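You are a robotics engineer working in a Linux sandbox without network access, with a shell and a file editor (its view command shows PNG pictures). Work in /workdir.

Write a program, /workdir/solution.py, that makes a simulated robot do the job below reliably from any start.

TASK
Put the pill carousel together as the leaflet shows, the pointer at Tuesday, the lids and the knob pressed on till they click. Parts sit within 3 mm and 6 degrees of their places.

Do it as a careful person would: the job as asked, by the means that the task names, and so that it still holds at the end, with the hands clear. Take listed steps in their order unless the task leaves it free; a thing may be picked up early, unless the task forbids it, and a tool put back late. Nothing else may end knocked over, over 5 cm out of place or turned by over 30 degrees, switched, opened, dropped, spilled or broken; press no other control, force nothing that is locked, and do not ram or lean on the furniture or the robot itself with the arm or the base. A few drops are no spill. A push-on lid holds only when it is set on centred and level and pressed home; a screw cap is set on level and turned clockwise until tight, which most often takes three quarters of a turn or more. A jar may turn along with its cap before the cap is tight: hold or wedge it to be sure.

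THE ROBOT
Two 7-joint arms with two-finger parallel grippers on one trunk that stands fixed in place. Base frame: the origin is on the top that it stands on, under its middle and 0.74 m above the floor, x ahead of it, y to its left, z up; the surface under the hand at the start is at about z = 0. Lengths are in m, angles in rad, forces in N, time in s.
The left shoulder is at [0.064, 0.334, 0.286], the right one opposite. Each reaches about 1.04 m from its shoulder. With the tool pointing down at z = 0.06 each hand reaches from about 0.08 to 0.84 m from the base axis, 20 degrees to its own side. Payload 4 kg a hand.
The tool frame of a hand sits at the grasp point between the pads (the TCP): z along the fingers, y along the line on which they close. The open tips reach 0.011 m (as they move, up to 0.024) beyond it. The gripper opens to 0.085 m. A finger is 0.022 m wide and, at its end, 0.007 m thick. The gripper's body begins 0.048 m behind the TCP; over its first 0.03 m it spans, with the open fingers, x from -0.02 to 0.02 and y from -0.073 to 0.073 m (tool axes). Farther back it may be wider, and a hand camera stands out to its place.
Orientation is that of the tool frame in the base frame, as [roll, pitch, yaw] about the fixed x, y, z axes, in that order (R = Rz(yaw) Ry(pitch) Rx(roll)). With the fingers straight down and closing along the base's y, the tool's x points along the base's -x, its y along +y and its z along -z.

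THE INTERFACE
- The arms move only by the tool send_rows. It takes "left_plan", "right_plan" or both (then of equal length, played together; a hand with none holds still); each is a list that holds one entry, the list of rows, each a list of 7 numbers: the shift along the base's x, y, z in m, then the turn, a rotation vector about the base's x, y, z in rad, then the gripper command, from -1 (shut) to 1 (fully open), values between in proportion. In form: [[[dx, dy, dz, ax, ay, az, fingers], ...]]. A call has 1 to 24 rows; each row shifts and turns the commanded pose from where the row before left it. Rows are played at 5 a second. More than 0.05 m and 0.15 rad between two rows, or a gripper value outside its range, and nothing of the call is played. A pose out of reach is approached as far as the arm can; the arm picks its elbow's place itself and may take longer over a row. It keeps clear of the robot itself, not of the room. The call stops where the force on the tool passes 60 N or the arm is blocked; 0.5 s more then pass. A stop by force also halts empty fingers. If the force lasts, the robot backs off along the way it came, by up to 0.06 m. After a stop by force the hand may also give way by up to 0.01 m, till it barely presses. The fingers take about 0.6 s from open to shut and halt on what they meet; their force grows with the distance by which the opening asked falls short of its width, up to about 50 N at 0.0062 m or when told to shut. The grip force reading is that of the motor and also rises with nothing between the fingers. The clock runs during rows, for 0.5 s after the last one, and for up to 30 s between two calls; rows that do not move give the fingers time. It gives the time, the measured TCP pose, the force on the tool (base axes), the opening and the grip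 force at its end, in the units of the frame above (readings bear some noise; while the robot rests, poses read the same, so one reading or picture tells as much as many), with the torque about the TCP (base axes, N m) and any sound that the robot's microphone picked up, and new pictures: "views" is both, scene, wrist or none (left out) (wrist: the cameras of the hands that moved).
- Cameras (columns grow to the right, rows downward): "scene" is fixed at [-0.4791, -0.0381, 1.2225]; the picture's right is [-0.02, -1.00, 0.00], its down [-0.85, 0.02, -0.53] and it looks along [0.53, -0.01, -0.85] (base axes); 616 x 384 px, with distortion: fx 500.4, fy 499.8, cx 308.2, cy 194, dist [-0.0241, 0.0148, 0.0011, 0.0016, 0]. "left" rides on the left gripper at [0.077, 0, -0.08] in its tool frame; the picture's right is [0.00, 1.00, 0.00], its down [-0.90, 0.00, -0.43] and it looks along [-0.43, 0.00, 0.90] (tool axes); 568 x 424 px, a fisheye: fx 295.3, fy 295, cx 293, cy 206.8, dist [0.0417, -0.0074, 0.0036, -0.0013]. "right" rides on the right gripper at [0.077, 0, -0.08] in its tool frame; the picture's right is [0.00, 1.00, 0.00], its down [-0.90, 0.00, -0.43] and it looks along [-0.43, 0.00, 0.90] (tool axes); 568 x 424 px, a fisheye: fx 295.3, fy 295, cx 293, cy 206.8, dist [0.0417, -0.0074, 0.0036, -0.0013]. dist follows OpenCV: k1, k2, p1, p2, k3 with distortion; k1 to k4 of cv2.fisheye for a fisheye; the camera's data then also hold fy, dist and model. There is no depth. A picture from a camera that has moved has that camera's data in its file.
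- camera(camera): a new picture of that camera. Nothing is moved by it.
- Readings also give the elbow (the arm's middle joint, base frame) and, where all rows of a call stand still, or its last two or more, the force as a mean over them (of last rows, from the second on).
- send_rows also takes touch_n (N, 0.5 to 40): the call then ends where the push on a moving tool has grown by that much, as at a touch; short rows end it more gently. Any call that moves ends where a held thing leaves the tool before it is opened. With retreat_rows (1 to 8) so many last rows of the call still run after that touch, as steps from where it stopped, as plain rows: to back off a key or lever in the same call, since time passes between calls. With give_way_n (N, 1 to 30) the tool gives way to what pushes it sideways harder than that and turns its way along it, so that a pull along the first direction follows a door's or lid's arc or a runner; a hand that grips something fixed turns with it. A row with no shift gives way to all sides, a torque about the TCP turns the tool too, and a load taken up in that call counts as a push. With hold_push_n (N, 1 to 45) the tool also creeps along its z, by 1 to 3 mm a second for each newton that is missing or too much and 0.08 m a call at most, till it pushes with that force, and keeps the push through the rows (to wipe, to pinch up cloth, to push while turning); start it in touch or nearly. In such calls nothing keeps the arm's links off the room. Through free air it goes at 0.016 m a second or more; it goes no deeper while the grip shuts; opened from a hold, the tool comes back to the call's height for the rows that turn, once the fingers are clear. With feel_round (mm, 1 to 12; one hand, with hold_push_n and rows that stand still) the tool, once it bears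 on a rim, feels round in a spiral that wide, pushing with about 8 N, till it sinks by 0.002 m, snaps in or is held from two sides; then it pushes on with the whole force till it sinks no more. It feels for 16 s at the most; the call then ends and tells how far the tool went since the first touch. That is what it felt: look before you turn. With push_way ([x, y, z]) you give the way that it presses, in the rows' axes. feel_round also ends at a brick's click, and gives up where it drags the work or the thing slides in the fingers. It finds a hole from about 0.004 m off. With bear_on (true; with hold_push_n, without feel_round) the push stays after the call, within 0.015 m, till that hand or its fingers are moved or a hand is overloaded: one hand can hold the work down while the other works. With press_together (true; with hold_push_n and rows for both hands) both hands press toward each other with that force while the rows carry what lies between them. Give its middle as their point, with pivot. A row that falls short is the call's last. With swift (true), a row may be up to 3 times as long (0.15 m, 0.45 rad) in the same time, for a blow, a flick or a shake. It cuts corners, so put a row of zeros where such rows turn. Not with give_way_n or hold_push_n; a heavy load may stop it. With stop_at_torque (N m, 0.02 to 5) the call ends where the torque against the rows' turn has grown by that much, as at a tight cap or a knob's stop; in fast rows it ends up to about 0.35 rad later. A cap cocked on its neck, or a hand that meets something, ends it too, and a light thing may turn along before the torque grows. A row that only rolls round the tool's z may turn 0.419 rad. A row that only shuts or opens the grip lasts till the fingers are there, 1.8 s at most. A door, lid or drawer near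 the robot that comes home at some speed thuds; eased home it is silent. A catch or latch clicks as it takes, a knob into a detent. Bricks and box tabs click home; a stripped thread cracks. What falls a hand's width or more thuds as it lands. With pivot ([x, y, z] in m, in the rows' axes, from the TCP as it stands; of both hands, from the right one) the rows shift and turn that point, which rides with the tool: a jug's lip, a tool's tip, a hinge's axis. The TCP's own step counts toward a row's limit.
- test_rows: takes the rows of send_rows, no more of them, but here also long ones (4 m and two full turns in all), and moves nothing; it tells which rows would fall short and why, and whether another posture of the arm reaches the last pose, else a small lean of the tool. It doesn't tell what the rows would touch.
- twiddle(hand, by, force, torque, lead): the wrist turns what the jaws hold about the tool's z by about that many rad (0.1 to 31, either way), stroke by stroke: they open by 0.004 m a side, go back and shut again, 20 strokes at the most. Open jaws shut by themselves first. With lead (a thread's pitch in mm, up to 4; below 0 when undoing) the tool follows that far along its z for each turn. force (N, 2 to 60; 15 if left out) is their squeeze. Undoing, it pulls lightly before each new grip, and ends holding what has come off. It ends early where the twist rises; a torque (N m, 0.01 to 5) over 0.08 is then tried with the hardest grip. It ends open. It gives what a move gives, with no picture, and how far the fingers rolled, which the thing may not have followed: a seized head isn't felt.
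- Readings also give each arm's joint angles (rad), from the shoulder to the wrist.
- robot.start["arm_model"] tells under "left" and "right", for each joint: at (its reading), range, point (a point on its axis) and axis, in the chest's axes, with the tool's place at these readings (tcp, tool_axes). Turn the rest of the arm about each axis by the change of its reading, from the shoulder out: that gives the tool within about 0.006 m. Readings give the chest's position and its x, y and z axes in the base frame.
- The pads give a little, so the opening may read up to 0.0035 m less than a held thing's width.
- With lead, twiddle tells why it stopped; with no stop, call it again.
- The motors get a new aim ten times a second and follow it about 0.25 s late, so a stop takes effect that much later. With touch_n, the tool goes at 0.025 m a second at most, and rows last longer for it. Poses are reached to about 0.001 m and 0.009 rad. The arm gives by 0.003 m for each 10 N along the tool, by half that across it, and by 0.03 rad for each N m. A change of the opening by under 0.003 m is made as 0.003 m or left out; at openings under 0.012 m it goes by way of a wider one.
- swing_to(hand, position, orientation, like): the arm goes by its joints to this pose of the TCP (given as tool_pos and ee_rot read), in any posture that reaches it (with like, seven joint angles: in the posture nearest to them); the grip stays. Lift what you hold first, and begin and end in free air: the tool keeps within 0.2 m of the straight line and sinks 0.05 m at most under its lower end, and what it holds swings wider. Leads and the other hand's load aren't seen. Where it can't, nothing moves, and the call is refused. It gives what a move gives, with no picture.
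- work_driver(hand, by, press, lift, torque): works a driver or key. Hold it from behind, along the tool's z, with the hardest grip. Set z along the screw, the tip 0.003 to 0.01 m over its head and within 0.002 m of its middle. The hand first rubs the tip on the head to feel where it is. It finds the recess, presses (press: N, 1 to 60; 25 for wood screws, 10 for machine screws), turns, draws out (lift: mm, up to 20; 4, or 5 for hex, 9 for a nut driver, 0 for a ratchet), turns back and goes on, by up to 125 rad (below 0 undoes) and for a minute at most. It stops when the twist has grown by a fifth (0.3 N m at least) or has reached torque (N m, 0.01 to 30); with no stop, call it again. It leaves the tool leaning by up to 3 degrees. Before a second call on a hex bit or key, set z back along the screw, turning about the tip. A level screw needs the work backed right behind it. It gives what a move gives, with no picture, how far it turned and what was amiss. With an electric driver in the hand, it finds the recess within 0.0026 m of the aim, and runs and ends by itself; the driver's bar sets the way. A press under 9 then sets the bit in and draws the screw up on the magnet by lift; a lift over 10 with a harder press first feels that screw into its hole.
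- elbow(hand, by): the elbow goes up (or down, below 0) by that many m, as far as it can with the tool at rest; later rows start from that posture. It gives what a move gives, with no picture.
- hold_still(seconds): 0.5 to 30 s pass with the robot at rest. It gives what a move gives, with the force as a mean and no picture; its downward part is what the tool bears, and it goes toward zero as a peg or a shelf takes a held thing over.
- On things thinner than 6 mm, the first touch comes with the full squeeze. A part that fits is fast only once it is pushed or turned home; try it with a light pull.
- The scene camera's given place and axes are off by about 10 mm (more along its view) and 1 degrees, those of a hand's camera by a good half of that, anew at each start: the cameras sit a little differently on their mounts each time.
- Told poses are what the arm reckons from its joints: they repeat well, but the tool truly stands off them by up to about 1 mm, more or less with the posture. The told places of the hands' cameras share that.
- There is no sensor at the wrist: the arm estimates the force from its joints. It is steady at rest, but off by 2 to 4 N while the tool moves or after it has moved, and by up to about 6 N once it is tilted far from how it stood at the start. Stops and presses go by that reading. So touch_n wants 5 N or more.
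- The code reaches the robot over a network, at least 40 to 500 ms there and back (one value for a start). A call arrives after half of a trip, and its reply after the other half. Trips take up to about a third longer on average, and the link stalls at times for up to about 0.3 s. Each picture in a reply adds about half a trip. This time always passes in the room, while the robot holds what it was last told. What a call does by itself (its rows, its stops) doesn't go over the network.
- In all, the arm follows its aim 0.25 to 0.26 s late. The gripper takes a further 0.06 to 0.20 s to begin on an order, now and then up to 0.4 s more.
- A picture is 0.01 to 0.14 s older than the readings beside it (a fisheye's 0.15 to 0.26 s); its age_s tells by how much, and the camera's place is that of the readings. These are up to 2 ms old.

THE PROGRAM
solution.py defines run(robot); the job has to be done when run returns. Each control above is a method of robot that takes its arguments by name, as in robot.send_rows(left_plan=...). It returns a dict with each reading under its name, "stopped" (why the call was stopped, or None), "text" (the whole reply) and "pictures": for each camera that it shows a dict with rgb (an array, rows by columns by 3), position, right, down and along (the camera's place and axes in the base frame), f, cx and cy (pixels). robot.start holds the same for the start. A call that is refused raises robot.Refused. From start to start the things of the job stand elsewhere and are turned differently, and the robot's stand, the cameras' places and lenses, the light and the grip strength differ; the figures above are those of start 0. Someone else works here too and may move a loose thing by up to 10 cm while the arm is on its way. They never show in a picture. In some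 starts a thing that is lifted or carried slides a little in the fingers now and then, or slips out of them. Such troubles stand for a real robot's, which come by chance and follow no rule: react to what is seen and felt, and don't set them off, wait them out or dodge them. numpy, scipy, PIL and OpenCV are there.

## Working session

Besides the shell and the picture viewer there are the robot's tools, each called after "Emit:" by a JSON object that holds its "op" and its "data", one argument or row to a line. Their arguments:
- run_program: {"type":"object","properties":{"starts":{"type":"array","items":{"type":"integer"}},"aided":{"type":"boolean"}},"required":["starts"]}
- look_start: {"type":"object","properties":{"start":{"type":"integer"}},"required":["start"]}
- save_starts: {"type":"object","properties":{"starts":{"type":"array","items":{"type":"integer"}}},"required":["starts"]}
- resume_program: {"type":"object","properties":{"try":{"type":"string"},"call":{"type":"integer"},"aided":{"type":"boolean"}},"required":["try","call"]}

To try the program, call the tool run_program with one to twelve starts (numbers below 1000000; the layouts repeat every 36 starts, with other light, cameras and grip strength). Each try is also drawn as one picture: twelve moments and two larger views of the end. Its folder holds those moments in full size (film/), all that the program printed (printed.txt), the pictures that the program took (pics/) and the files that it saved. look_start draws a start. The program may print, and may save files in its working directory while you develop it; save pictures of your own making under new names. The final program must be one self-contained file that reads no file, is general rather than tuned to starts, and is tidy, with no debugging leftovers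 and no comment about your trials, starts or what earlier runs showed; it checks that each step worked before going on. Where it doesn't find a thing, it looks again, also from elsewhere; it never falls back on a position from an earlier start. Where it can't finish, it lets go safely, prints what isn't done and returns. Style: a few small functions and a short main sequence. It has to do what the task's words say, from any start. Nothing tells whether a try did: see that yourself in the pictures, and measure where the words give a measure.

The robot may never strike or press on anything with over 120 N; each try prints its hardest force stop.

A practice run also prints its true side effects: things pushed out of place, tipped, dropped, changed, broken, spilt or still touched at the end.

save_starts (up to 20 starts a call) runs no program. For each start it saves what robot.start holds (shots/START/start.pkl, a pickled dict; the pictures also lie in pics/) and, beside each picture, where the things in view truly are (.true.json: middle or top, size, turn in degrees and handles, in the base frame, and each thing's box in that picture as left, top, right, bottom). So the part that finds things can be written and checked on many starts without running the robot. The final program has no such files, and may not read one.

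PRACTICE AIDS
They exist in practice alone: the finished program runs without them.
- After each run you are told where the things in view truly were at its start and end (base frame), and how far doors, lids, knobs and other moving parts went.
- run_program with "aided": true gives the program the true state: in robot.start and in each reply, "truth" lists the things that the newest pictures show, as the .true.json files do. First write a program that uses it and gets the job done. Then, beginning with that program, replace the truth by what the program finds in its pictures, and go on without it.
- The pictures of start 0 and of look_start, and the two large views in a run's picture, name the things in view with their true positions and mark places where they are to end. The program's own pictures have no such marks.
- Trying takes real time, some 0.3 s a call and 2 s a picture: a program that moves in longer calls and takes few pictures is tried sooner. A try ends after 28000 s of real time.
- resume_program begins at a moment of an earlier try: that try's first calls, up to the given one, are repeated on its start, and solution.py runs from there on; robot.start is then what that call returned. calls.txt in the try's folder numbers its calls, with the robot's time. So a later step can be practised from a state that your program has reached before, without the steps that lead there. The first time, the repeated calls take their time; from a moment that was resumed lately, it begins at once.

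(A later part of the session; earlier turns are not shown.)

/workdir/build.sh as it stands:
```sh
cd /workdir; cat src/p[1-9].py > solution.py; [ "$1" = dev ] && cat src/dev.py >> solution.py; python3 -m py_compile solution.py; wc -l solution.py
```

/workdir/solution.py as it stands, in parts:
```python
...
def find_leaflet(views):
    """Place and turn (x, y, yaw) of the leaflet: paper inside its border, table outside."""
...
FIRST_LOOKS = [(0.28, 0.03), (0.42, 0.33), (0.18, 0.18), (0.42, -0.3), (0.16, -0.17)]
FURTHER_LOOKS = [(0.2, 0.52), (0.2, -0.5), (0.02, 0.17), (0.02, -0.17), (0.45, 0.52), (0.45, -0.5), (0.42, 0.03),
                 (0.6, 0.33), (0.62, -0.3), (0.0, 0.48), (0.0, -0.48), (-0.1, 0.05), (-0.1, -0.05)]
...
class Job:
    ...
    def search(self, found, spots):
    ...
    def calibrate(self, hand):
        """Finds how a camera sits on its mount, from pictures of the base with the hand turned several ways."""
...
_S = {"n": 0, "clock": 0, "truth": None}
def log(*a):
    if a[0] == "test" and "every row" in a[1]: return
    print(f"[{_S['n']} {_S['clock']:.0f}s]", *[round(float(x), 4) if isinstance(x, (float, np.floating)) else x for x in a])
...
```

```bash
cd /workdir && cat src/p5.py src/dev.py; cat t2.py show.py
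```

```text
# ------------------------------------------------------------------ the job

FIRST_LOOKS = [(0.28, 0.03), (0.42, 0.33), (0.18, 0.18), (0.42, -0.3), (0.16, -0.17)]
FURTHER_LOOKS = [(0.2, 0.52), (0.2, -0.5), (0.02, 0.17), (0.02, -0.17), (0.45, 0.52), (0.45, -0.5), (0.42, 0.03),
                 (0.6, 0.33), (0.62, -0.3), (0.0, 0.48), (0.0, -0.48), (-0.1, 0.05), (-0.1, -0.05)]
STEPS = ([("column", "grey")] + [(kind, day) for kind in ("pot", "lid") for day in LEAFLET_ORDER]
         + [("pointer", "black"), ("knob", "white")])
HOVER, CARRY_HEIGHT = 0.07, 0.096


class Load:
    """A part in the fingers, with its foot and axes in the tool frame."""

    def __init__(self, thing, tcp, axes):
        self.kind, self.colour = thing.kind, thing.colour
        self.foot, self.axes = (thing.place - tcp) @ axes * (1, 0, 1), axes.T @ spin(thing.yaw)

    def spheres(self):
        radius, height = KINDS[self.kind][:2]
        ring = (radius - 0.004) * heading(np.arange(8) * np.pi / 4) + 0.004 * UP
        tip = [(0.04, 0, 0.004)] if self.kind == "pointer" else []
        points = self.foot + np.array([*ring, *tip]) @ self.axes.T
        return np.c_[points, np.full(len(points), 0.004)]

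    def solid(self, tcp, axes):
        x, y, z = tcp + axes @ self.foot
        return x, y, KINDS[self.kind].radius + 0.001, z, z + KINDS[self.kind].height


def grasps(kind, place, yaws, tilts):
    """Poses in which the pads pinch a standing part, with the tips clear of the table."""
    part, poses = KINDS[kind], []
    for tilt in tilts:
        height = max(part.grip + 0.008, 0.002 + 0.011 * abs(np.sin(tilt)) + 0.008 * np.cos(tilt))
        poses.append(poses_at(place + height * UP, (tip_reach(2 * part.radius) - 0.008) * UP, yaws, tilt))
    return np.vstack(poses)


class Job:
    def __init__(self, robot):
        self.robot, self.replies = robot, [robot.start]
        self.hands = [Hand(name, robot, self.replies) for name in SHOULDERS]
        self.views = [hand.view() for hand in self.hands] + [View(robot.start["pictures"]["scene"])]
        self.world = World(find_leaflet(self.views))

    # ---- getting about

    def park(self, hand):
        twist = np.clip(hand.polar(hand.pose())[3], -1.6, 1.6)
        spots = hand.unpolar(np.array([(hand.side * bearing, distance, 0.31, turn, 0) for bearing, distance in
                                       ((0.7, 0.3), (0.7, 0.21), (0.2, 0.21), (1.6, 0.25)) for turn in (twist, 2.4, -2.4)]))
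        spots = spots[hand.gap(self.world, spots) > 0.015]
        for path in (path for spot in spots for path in hand.routes(self.world, spot)):
            if hand.can_follow(path):
                hand.follow(path)
                hand.parked = True
                return
        raise Trouble(f"the {hand.name} hand cannot get out of the way")

    def go(self, options, **send):
        """Takes the cheapest option (cost, hand, pose, poses that are to follow) that the arm can reach."""
        for option in sorted(options, key=lambda option: option[0])[:40]:
            _, hand, pose, then = option
            for other in self.hands:
                if other is not hand and not other.parked:
                    self.park(other)
            for path in hand.routes(self.world, pose):
                stops = [pose, *then]
                if hand.can_follow(np.vstack([path, *(line(a, b) for a, b in zip(stops, stops[1:]))])):
                    log("go", hand.name, option[0], pose)
                    hand.follow(path, **send)
                    return option
        raise Trouble("no way there")

    def effort(self, hand, poses):
        """A cost for the way to these poses, and for awkward postures there."""
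        now, there = hand.polar(hand.pose()), hand.polar(poses)
        stretch = np.linalg.norm(backed(poses, WRIST)[:, :3] - hand.shoulder, axis=1)
        return (0.1 * abs(there - now)[:, [0, 3]].sum(1) + 0.2 * hand.parked + ramp(abs(there[:, 3]), 2.2, 2.8) * 0.5
                + ramp(stretch, 0.3, 0.262) * 0.4 + ramp(stretch, 0.55, 0.69) * 0.6)

    # ---- looking

    def picture(self, hand):
        view = hand.view()
        self.world.note_parts(view)
        return view

    def look_at(self, x, y, hands=None, distance=0.3):
        """Takes a picture of the table round a spot."""
        options, aim = [], CAMERA + (distance + 0.08) * np.array([-0.2, 0, 0.98])
        poses = poses_at(np.array([x, y, 0]), aim, YAWS, (0.2, 0, 0.45, -0.25))
        eyes = poses[:, :3] + tool_axes(poses) @ CAMERA
        blocked = self.world.gap(np.linspace((x, y, 0.02), eyes, 20, axis=1)[:, 4:], 0) < 0.01
        for hand in hands or self.hands:
            cost = self.effort(hand, poses) + 2 * abs(poses[:, 4] - 0.2) + 2 * blocked
            fine = hand.reaches(poses) & (hand.gap(self.world, poses) > 0.02)
            options += [(c, hand, pose, []) for c, pose in zip(cost[fine], poses[fine])]
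        hand = self.go(options, still=2, views="wrist")[1]
        view = self.picture(hand)
        self.views.append(view)
        return view

    def search(self, found, spots):
        for spot in spots:
            if found():
                break
            try:
                view = self.look_at(*spot)
            except Trouble:
                continue
            if self.world.base is None:
                self.world.base = self.world.guess_base(view)
        return found()

    def calibrate(self, hand):
        """Finds how a camera sits on its mount, from pictures of the base with the hand turned several ways."""
        views, world = [], self.world
        twists = (-2.2, -0.75, 0.75, 2.2)
        for twist in twists if hand.polar(hand.pose())[3] < 0 else twists[::-1]:
            poses = np.vstack([poses_at(np.array([*world.base[:2], 0]), (0.02, 0, height), YAWS, 0.0)
                               for height in (0.13, 0.18, 0.24)])
            cost = 2 * abs(hand.polar(poses)[:, 3] - twist) + 8 * poses[:, 2]
            fine = hand.reaches(poses) & (hand.gap(world, poses) > 0.015)
            self.go([(c, hand, pose, []) for c, pose in zip(cost[fine], poses[fine])], still=2, views="wrist")
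            views.append(hand.view())
        shape = shape_of("base")
        x, share = fit(lambda x: [(copy.copy(view).remount(x[:6]), shape, spin(x[8]), x[6:] * (1, 1, 0)) for view in views],
                       [*hand.mount, *world.base], np.array([0.005] * 3 + [0.008] * 3 + [0.01, 0.01, 0.1]),
                       world.carousel_solids(), (24, 12, 6, 3, 2.5))
        log("calibrate", hand.name, x, share)
        if share < 0.5:
            raise Trouble("the base is not where it was")
        hand.mount, world.base = x[:6], x[6:]

    def survey(self):
        world = self.world
        self.search(lambda: False, FIRST_LOOKS)
        self.search(lambda: world.base is not None and all(world.find(*step) for step in STEPS), FURTHER_LOOKS)
        world.leaflet = find_leaflet(self.views)
        for hand in sorted(self.hands, key=lambda hand: hand.parked):
            self.calibrate(hand)

    # ---- taking

    def seat_poses(self, hand, kind, colour):
        """Upright poses in which a hand can hold this part in its seat, and the room round the fingers in each."""
        poses = grasps(kind, self.world.seat_of(kind, colour), YAWS, [0.0])
        load, hand.load = hand.load, None
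        gap = hand.gap(self.world, poses, 2 * KINDS[kind].radius + 0.008)
        hand.load = load
        fine = hand.reaches(poses) & (gap > 0.002)
        return poses[fine], gap[fine]

    def grasp_options(self, thing):
        kind, options = thing.kind, []
        yaws = thing.yaw + np.radians([0, 20, -20, 180, 160, 200]) if kind == "pointer" else YAWS
        poses = grasps(kind, thing.place, yaws, (0, 0.3, -0.3, 0.55, -0.55, 0.8, 1.05, 1.3))
        for hand in self.hands:
            opening = 2 * KINDS[kind].radius + 0.016
            gap = np.min([hand.gap(self.world, backed(poses, d), opening, thing) for d in (0, 0.02, 0.045, HOVER)], 0)
            seats = self.seat_poses(hand, kind, thing.colour)[0]
            direct = (poses[:, 4] == 0) & (len(seats) > 0)
            if kind == "pointer":
                ends = poses[:, 3] - thing.yaw + self.world.base[2]
                direct &= hand.reaches(grasps(kind, self.world.seat_of(kind, thing.colour), ends, [0.0]))
            cost = self.effort(hand, poses) + 3 * ramp(gap, 0.012, 0.0) + 1.5 * abs(poses[:, 4]) + 2.0 * ~direct
            fine = hand.reaches(poses) & (gap > 0.002)
            options += [(c, hand, backed(pose, HOVER), [pose]) for c, pose in zip(cost[fine], poses[fine])]
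        return options

    def measure(self, view, thing):
        shape = shape_of(thing.kind, thing.colour)
        x, share = fit(lambda x: [(view, shape, spin(x[2]), x * (1, 1, 0))], [*thing.place[:2], thing.yaw],
                       np.array([0.004, 0.004, 0.2 if thing.kind == "pointer" else 1e-6]))
        log("measure", thing.kind, thing.colour, thing.place, x, share)
        if share > 0.4:
            thing.place, thing.yaw = x * (1, 1, 0), x[2]

    def take(self, kind, colour):
        """Picks a part up and returns the hand that holds it."""
        world = self.world
        thing = self.search(lambda: world.find(kind, colour), FIRST_LOOKS + FURTHER_LOOKS)
        if thing is None:
            raise Trouble("it is nowhere to be seen")
        expected, width = thing.place, 2 * KINDS[kind].radius
        for hand in self.hands:
            hand.opening = width + 0.016
        _, hand, _, (pose,) = self.go(self.grasp_options(thing), still=2, views="wrist")
        view = self.picture(hand)
        if thing is not world.find(kind, colour) or np.linalg.norm(thing.place - expected) > 0.015:
            raise Trouble("it is not where it was")
        self.measure(view, thing)
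        pose = grasps(kind, thing.place, pose[3], [pose[4]])[0]
        hand.move(backed(pose, 0.045), pose, shift=0.02, still=1)
        log("at grasp", 1000 * (hand.reading("tool_pos") - pose[:3]))
        hand.set_fingers(width - 0.004)
        log("width", hand.reading("width"), hand.reading("gripper_force"))
        hand.load = Load(thing, *hand.frame())
        world.loose.remove(thing)
        hand.move(shifted(pose, 0.012 * UP), backed(shifted(pose, 0.012 * UP), HOVER), shift=0.03)
        return hand

    def let_go(self, hand):
        hand.set_fingers(2 * KINDS[hand.load.kind].radius + 0.008)
        hand.load = None
        hand.move(backed(hand.pose(), HOVER), shift=0.03)

    def can_fit(self, hand):
        load = hand.load
        return abs(hand.pose()[4]) < 0.1 and len(self.seat_poses(hand, load.kind, load.colour)[0]) > 0

    def set_aside(self, hand):
        """Stands the held part on a free spot from which a hand can take it upright."""
        world, load, tilt = self.world, hand.load, hand.pose()[4]
        fitters = [h for h in self.hands if len(self.seat_poses(h, load.kind, load.colour)[0])]
        options = []
        for spot in (np.array([x, y, 0]) for x in np.arange(0.12, 0.5, 0.03) for y in np.arange(-0.36, 0.37, 0.03)):
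            room = world.gap(spot[None] + 0.01 * UP, 0)
            upright = grasps(load.kind, spot, YAWS, [0.0])
            if room > 0.045 and any((h.reaches(upright) & (self.effort(h, upright) < 0.9)).sum() > 8 for h in fitters):
                poses = poses_at(spot, load.foot, YAWS[::2], tilt)
                gap = hand.gap(world, poses, hand.opening + 0.012)
                cost = self.effort(hand, poses) + 2 * ramp(room, 0.08, 0.04) + np.linalg.norm(spot - hand.pose()[:3])
                fine = hand.reaches(poses) & (gap > -0.001)
                options += [(c, hand, shifted(pose, HOVER * UP), [pose]) for c, pose in zip(cost[fine], poses[fine])]
        pose = self.go(options)[3][0]
        hand.move(shifted(pose, 0.006 * UP), shift=0.025)
        hand.send(hand.rows(paced(line(hand.pose(), shifted(pose, -0.001 * UP)), 0.002)), touch_n=6)
        thing, (tcp, axes) = Thing(load.colour), hand.frame()
        nose = axes @ load.axes[:, 0]
        thing.note(load.kind, 0.9, (tcp + axes @ load.foot) * (1, 1, 0), np.arctan2(nose[1], nose[0]), 0.3)
        self.let_go(hand)
        world.loose.append(thing)

    # ---- fitting

    def measure_load(self, hand, view):
        load, (tcp, axes) = hand.load, hand.frame()
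        shape = shape_of(load.kind, load.colour)
        turned = lambda x: spin(0.0, x[3]) @ load.axes @ spin(x[4])
        x, share = fit(lambda x: [(view, shape, axes @ turned(x), tcp + axes @ x[:3])], [*load.foot, 0, 0],
                       np.array([0.002, 0.001, 0.001, 0.02, 0.1 if load.kind == "pointer" else 1e-6]))
        log("load", 1000 * load.foot, 1000 * x[:3], x[3:], share)
        load.foot, load.axes = x[:3], turned(x)

    def fit_in(self, hand):
        world, load = self.world, hand.load
        kind, colour, part = load.kind, load.colour, KINDS[load.kind]
        poses, gap = self.seat_poses(hand, kind, colour)
        if kind == "pointer":
            nose = tool_axes(np.zeros(5)) @ load.axes[:, 0]
            poses, gap = grasps(kind, world.seat_of(kind, colour), world.base[2] - np.arctan2(nose[1], nose[0]), [0.0]), np.ones(1)
        above = shifted(poses, (CARRY_HEIGHT - part.seat) * UP)
        looks = shifted(above, -0.035 * heading(poses[:, 3]))
        cost = self.effort(hand, poses) + 2 * ramp(gap, 0.014, 0.002)
        fine = hand.reaches(looks) & (hand.gap(world, looks) > 0.005)
        pose = self.go([(c, hand, look, [up, pose]) for c, look, up, pose in zip(cost[fine], looks[fine], above[fine], poses[fine])],
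                       still=2, views="wrist")[3][1]
        view = self.picture(hand)
        self.measure_load(hand, view)
        foot = world.note_base(view, [load.solid(*hand.frame())])
        if foot is None:
            raise Trouble("the base is not where it was")
        seat = world.seat_of(kind, colour)
        if kind == "lid":
            shape = [circle(0.018, 0.015, 0.042, colour)]
            x, share = fit(lambda x: [(view, shape, np.eye(3), x)], [*seat[:2], DISC_TOP + foot[2]], np.array([0.001, 0.001, 0.0003]),
                           [load.solid(*hand.frame())], (4, 2.5))
            log("pot", 1000 * (x - seat), share)
            seat[:2] = x[:2]
        yaw = pose[3]
        if kind == "pointer":
            nose = tool_axes(np.zeros(5)) @ load.axes[:, 0]
            yaw = world.base[2] - np.arctan2(nose[1], nose[0])
        home = poses_at(seat, load.foot, yaw, 0.0)[0]
        hand.move(shifted(home, (CARRY_HEIGHT - 0.005 - part.seat) * UP), shift=0.025)
        hand.settle(shifted(home, (part.mouth + 0.004 - part.seat) * UP))
        reply = hand.send(hand.rows(paced(line(hand.pose(), shifted(home, -0.004 * UP)), 0.004)), touch_n=8)
        log("touch", kind, 1000 * (hand.reading("tool_pos") - home[:3]), hand.reading("ft_force"), reply["stopped"], extra(reply))
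        if hand.reading("tool_pos")[2] - home[2] > (part.mouth - part.seat) - 0.003:
            reply = hand.send(still=5, hold_push_n=15, feel_round=3)
            log("feel", 1000 * (hand.reading("tool_pos") - home[:3]), hand.reading("ft_force"), reply["stopped"], extra(reply))
        for force in (15, 25, 40) if kind in ("lid", "knob") else (12,):
            reply = hand.send(still=6, hold_push_n=force)
            log("push", force, 1000 * (hand.reading("tool_pos") - home[:3]), hand.reading("ft_force"), reply["stopped"], extra(reply))
            if "click" in reply["text"]:
                break
        self.let_go(hand)
        world.fitted.append((kind, colour))

    def do(self, kind, colour):
        for _ in range(6):
            try:
                hand = self.take(kind, colour)
                if self.can_fit(hand):
                    return self.fit_in(hand)
                self.set_aside(hand)
            except Trouble as trouble:
                print(f"{colour} {kind}: {trouble}")
                if any(hand.load for hand in self.hands):
                    raise
        raise Trouble("gave up")


def run(robot):
    job = Job(robot)
    job.survey()
    for step in STEPS:
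        log("=====", *step)
        job.do(*step)
    for hand in job.hands:
        job.park(hand)


# ---- development hooks
import pickle, time
np.set_printoptions(precision=4, suppress=True, linewidth=200)
_S = {"n": 0, "clock": 0, "truth": None}
def log(*a):
    if a[0] == "test" and "every row" in a[1]: return
    print(f"[{_S['n']} {_S['clock']:.0f}s]", *[round(float(x), 4) if isinstance(x, (float, np.floating)) else x for x in a])
def extra(reply):
    return [l for l in reply["text"].split("\n") if not l.startswith(("left_", "right_", "clock", "chest", "left joints", "right joints", "stopped"))]
class Spy:
    def __init__(s, r): s.r = r; s.start = r.start; s.Refused = r.Refused
    def __getattr__(s, name):
        def call(**k):
            reply = getattr(s.r, name)(**k); _S["n"] += 1
            if name != "test_rows":
                _S["clock"] = reply.get("clock", 0)
                if "sound" in reply["text"] or reply["stopped"] and "as much as" not in reply["stopped"]: log("!!", reply["stopped"], extra(reply))
            return reply
        return call
_view = Hand.view
def _spy_view(self):
    v = _view(self)
    job = _S.get("job"); w = job.world if job else None
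    rec = dict(hand=self.name, reply=self.replies[-1], mount=self.mount, tint=self.tint,
               load=None if self.load is None else dict(vars(self.load)), base=None if w is None else w.base,
               leaflet=None if w is None else w.leaflet, fitted=[] if w is None else list(w.fitted))
    pickle.dump(rec, open(f"view{_S['n']:03d}{self.name[0]}.pkl", "wb"))
    return v
Hand.view = _spy_view
_survey = Job.survey
def _spy_survey(self):
    _S["job"] = self
    _survey(self)
    log("things", [(t.colour, t.kind, t.place[:2].round(3).tolist(), round(t.votes[t.kind], 1)) for t in self.world.loose if self.world.find(t.kind, t.colour) is not t or t.votes[t.kind] < 0.5],
        "missing", [s for s in STEPS if not self.world.find(*s)])
Job.survey = _spy_survey
_run = run
def run(robot):
    t = time.time(); c = time.process_time()
    try: _run(Spy(robot))
    finally: print("real", round(time.time() - t), "cpu", round(time.process_time() - c))
exec(open('solution.py').read())
import json
for s in range(0,36):
    d=pickle.load(open(f'shots/{s}/start.pkl','rb'))
    T={t['name'].replace('pill ',''):t for t in json.load(open(f'shots/{s}/pics/000_scene.true.json'))['things']}
    Hand.view=_view
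    class R: start=d
    t0=time.time(); j=Job(R)
    for v in j.views[:2]: j.world.note_parts(v)
    out=[]
    for t in j.world.loose:
        n=f'{t.colour} {t.kind}'
        e=np.linalg.norm(t.place[:2]-T[n]['centre'][:2]) if n in T else -1
        if e>.03 or (e<0 and j.world.find(t.kind,t.colour) is not t): out.append((n,t.place[:2].round(2).tolist(),round(t.votes[t.kind],2)))
    print(s,len(j.world.loose),out,[j.world.guess_base(v) for v in j.views[:2]],[k for k in ('knob','column','pointer') if any(t.kind==k for t in j.world.loose)],round(time.time()-t0,1))
import numpy as np, cv2
COL={'table':(60,90,60),'red':(0,0,255),'orange':(0,140,255),'yellow':(0,255,255),'green':(0,255,0),'blue':(255,80,0),'purple':(200,0,140),'pink':(200,150,255),'white':(255,255,255),'grey':(150,150,150),'black':(255,255,0)}
def masks(v):
    im=np.zeros(v.rgb.shape,np.uint8)
    for c,k in COL.items(): im[v.mask(c)>0]=k
    im[v.gripper>0]=(v.rgb[v.gripper>0]*150).clip(0,255)*(1,.6,.6)
    return im
def rgb(v): return (v.rgb[:,:,::-1]*140).clip(0,255).astype(np.uint8)
```

```bash
cd /workdir && sh build.sh dev && cat >> solution.py <<'EOF'

def _run(robot):
    job = Job(robot); _S["job"] = job
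    log("leaflet", job.world.leaflet)
    job.search(lambda: False, FIRST_LOOKS + FURTHER_LOOKS[:4])
    log("base", job.world.base)
    job.world.leaflet = find_leaflet(job.views)
    log("leaflet", job.world.leaflet)
    for hand in sorted(job.hands, key=lambda hand: hand.parked):
        job.calibrate(hand)
EOF
python3 -m py_compile solution.py
```

```text
994 solution.py
```

Emit:
{"op": "run_program", "data": {
  "starts": [5,7],
  "aided": true
}}

```text
start 5: the program crashed; ended at 62 s after 37 calls; force stops 0; side effects: none; picture: runs/006_start5/film.png
truly, at the start (base frame, m): carousel base middle [0.3, 0.02, 0.04], turned -90.0 degrees; red pill pot middle [0.092, 0.185, 0.021], turned 152.0 degrees; orange pill pot middle [0.359, 0.347, 0.021], turned 162.0 degrees; yellow pill pot middle [0.456, 0.099, 0.021], turned -159.0 degrees; green pill pot middle [0.402, 0.178, 0.021], turned 161.0 degrees; blue pill pot middle [0.244, 0.295, 0.021], turned -79.0 degrees; purple pill pot middle [0.311, 0.269, 0.021], turned -45.0 degrees; pink pill pot middle [0.173, 0.248, 0.021], turned -149.0 degrees; grey column middle [0.337, 0.169, 0.023], turned -33.0 degrees; black pointer middle [0.453, -0.382, 0.005], turned -159.0 degrees; red lid middle [0.242, -0.31, 0.006], turned 101.0 degrees; orange lid middle [0.417, -0.199, 0.006], turned 19.0 degrees; yellow lid middle [0.313, -0.155, 0.006], turned 139.0 degrees; green lid middle [0.464, -0.281, 0.006], turned -169.0 degrees; blue lid middle [0.227, -0.148, 0.006], turned 34.0 degrees; purple lid middle [0.353, -0.271, 0.006], turned -77.0 degrees
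truly, at the end (base frame, m): carousel base middle [0.235, 0.051, 0.04], turned -90.0 degrees; red pill pot middle [0.092, 0.185, 0.021], turned 152.0 degrees; yellow pill pot middle [0.456, 0.099, 0.021], turned -159.0 degrees; green pill pot middle [0.402, 0.178, 0.021], turned 161.0 degrees; blue pill pot middle [0.244, 0.295, 0.021], turned -79.0 degrees; purple pill pot middle [0.311, 0.269, 0.021], turned -45.0 degrees; pink pill pot middle [0.173, 0.248, 0.021], turned -149.0 degrees; grey column middle [0.337, 0.169, 0.023], turned -33.0 degrees; black pointer middle [0.453, -0.382, 0.005], turned -159.0 degrees; red lid middle [0.242, -0.31, 0.006], turned 101.0 degrees; orange lid middle [0.417, -0.199, 0.006], turned 19.0 degrees; yellow lid middle [0.313, -0.155, 0.006], turned 139.0 degrees; green lid middle [0.464, -0.281, 0.006], turned -169.0 degrees; blue lid middle [0.227, -0.148, 0.006], turned 34.0 degrees; purple lid middle [0.353, -0.271, 0.006], turned -77.0 degrees; pink lid middle [0.328, -0.446, 0.006], turned 128.0 degrees
[0 0s] leaflet [ 0.514   0.0538 -0.0067]
[3 5s] go left 0.0311 [0.3371 0.0453 0.2864 3.4034 0.2   ]
[5 6s] go left 0.1048 [0.4353 0.3871 0.2864 4.4506 0.2   ]
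[7 9s] go left 0.0669 [0.2218 0.2218 0.2864 3.927  0.2   ]
[11 15s] go right 0.2476 [ 0.4047 -0.3571  0.2864  1.309   0.2   ]
[13 17s] go right 0.1045 [ 0.2018 -0.2118  0.2864  2.3562  0.2   ]
[17 24s] go left 0.2901 [0.1409 0.52   0.2864 0.     0.2   ]
[21 28s] go right 0.2868 [ 0.1429 -0.5153  0.2864  0.2618  0.2   ]
[23 31s] go right 0.3408 [0.0712 0.1405 0.2864 2.618  0.2   ]
[28 42s] go left 0.439 [ 0.0712 -0.1405  0.2864  3.6652  0.2   ]
[29 47s] base [0.3144 0.0159 3.072 ]
[29 47s] leaflet [0.511  0.0547 0.    ]
[30 47s] go left 1.2177 [0.3344 0.0159 0.13   3.1416 0.    ]
[32 51s] go left 1.1137 [0.3144 0.0359 0.13   4.7124 0.    ]
[34 55s] go left 1.223 [0.2951 0.0211 0.13   6.0214 0.    ]
[36 58s] go left 1.1158 [ 0.3092 -0.0034  0.13    1.309   0.    ]
[37 62s] calibrate left [-0.0128  0.003  -0.0194  0.002   0.0019 -0.0006  0.2963  0.0196  3.2819] 0.0267
real 54 cpu 3
Traceback (most recent call last):
  File "solution.py", line 993, in run
    try: _run(Spy(robot))
         ~~~~^^^^^^^^^^^^
  File "solution.py", line 1004, in _run
    job.calibrate(hand)
    ~~~~~~~~~~~~~^^^^^^
  File "solution.py", line 771, in calibrate
    raise Trouble("the base is not where it was")
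<run_path>.Trouble: the base is not where it was

start 7: the program ran to its end; ended at 84 s after 48 calls; force stops 0; side effects: none; picture: runs/006_start7/film.png
truly, at the start (base frame, m): carousel base middle [0.225, 0.04, 0.04], turned 72.0 degrees; red pill pot middle [0.442, 0.334, 0.021], turned 92.0 degrees; orange pill pot middle [0.367, 0.476, 0.021], turned -104.0 degrees; yellow pill pot middle [0.218, 0.398, 0.021], turned -156.0 degrees; green pill pot middle [0.408, 0.051, 0.021], turned -110.0 degrees; blue pill pot middle [0.373, 0.356, 0.021], turned 117.0 degrees; purple pill pot middle [0.414, 0.158, 0.021], turned 161.0 degrees; pink pill pot middle [0.343, 0.265, 0.021], turned -177.0 degrees; grey column middle [0.144, 0.244, 0.023], turned -33.0 degrees; black pointer middle [0.401, -0.363, 0.005], turned 152.0 degrees; red lid middle [0.091, -0.228, 0.006], turned -124.0 degrees; orange lid middle [0.439, -0.232, 0.006], turned -8.0 degrees; yellow lid middle [0.322, -0.208, 0.006], turned -92.0 degrees; green lid middle [0.318, -0.363, 0.006], turned 161.0 degrees; blue lid middle [0.195, -0.162, 0.006], turned -151.0 degrees; purple lid middle [0.317, -0.291, 0.006], turned -104.0 degrees
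truly, at the end (base frame, m): carousel base middle [0.225, 0.04, 0.04], turned 72.0 degrees; red pill pot middle [0.442, 0.334, 0.021], turned 92.0 degrees; orange pill pot middle [0.367, 0.476, 0.021], turned -104.0 degrees; yellow pill pot middle [0.218, 0.398, 0.021], turned -156.0 degrees; green pill pot middle [0.408, 0.051, 0.021], turned -110.0 degrees; blue pill pot middle [0.373, 0.356, 0.021], turned 117.0 degrees; purple pill pot middle [0.414, 0.158, 0.021], turned 161.0 degrees; pink pill pot middle [0.343, 0.265, 0.021], turned -177.0 degrees; grey column middle [0.144, 0.244, 0.023], turned -33.0 degrees; black pointer middle [0.401, -0.363, 0.005], turned 152.0 degrees; red lid middle [0.091, -0.228, 0.006], turned -124.0 degrees; orange lid middle [0.439, -0.232, 0.006], turned -8.0 degrees; yellow lid middle [0.322, -0.208, 0.006], turned -92.0 degrees; green lid middle [0.318, -0.363, 0.006], turned 161.0 degrees; blue lid middle [0.195, -0.162, 0.006], turned -151.0 degrees; purple lid middle [0.317, -0.291, 0.006], turned -104.0 degrees
[0 0s] leaflet [ 0.547  0.036 -0.042]
[3 5s] go left 0.0826 [0.3371 0.0453 0.2864 3.4034 0.2   ]
[5 6s] go left 0.105 [0.4353 0.3871 0.2864 4.4506 0.2   ]
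[7 9s] go left 0.0667 [0.2218 0.2218 0.2864 3.927  0.2   ]
[11 15s] go right 0.2482 [ 0.4047 -0.3571  0.2864  1.309   0.2   ]
[13 17s] go right 0.1048 [ 0.2018 -0.2118  0.2864  2.3562  0.2   ]
[17 23s] go left 0.2892 [0.1429 0.5353 0.2864 6.0214 0.2   ]
[21 28s] go right 0.2867 [ 0.1429 -0.5153  0.2864  0.2618  0.2   ]
[23 31s] go right 0.3396 [0.0712 0.1405 0.2864 2.618  0.2   ]
[28 42s] go left 0.453 [ 0.0712 -0.1405  0.2864  3.6652  0.2   ]
[29 48s] base [ 0.2278  0.0253 -0.2714]
[29 48s] leaflet [ 0.547   0.0377 -0.0493]
[30 48s] go left 1.1935 [0.2478 0.0253 0.13   3.1416 0.    ]
[32 52s] go left 1.1537 [0.233  0.0446 0.13   4.4506 0.    ]
[34 55s] go left 1.2373 [0.2085 0.0305 0.13   6.0214 0.    ]
[36 59s] go left 1.1155 [0.2178 0.008  0.13   1.0472 0.    ]
[37 62s] calibrate left [ 0.0008 -0.0009  0.0032  0.0081 -0.0048 -0.001   0.2266  0.0399 -0.3198] 0.8522
[40 67s] go right 1.2255 [0.2459 0.045  0.13   3.4034 0.    ]
[43 74s] go right 1.1053 [0.2317 0.0205 0.13   1.8326 0.    ]
[45 78s] go right 1.2319 [0.2092 0.0299 0.13   0.5236 0.    ]
[47 81s] go right 1.1074 [0.2166 0.0572 0.13   5.236  0.    ]
[48 84s] calibrate right [-0.004  -0.0025  0.0065  0.004   0.0051  0.0016  0.2251  0.0394 -0.3099] 0.8456
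real 77 cpu 3
```

```bash
cd /workdir && sh build.sh dev && cat >> solution.py <<'EOF'

def _run(robot):
    job = Job(robot); _S["job"] = job
    log("leaflet", job.world.leaflet)
    job.search(lambda: False, FIRST_LOOKS + FURTHER_LOOKS[:4])
    log("base", job.world.base)
    job.world.leaflet = find_leaflet(job.views)
    log("leaflet", job.world.leaflet)
_log = log
def log(*a):
    if a[0] != "go": _log(*a)
EOF
python3 -m py_compile solution.py; ls runs/006_start7
```

```text
994 solution.py
calls.txt
film
film.png
pics
printed.txt
solution.py
view000l.pkl
view000r.pkl
view004l.pkl
view006l.pkl
view008l.pkl
view012r.pkl
view014r.pkl
view018l.pkl
view022r.pkl
view025r.pkl
view029l.pkl
view031l.pkl
view033l.pkl
view035l.pkl
view037l.pkl
view042r.pkl
view044r.pkl
view046r.pkl
view048r.pkl
```

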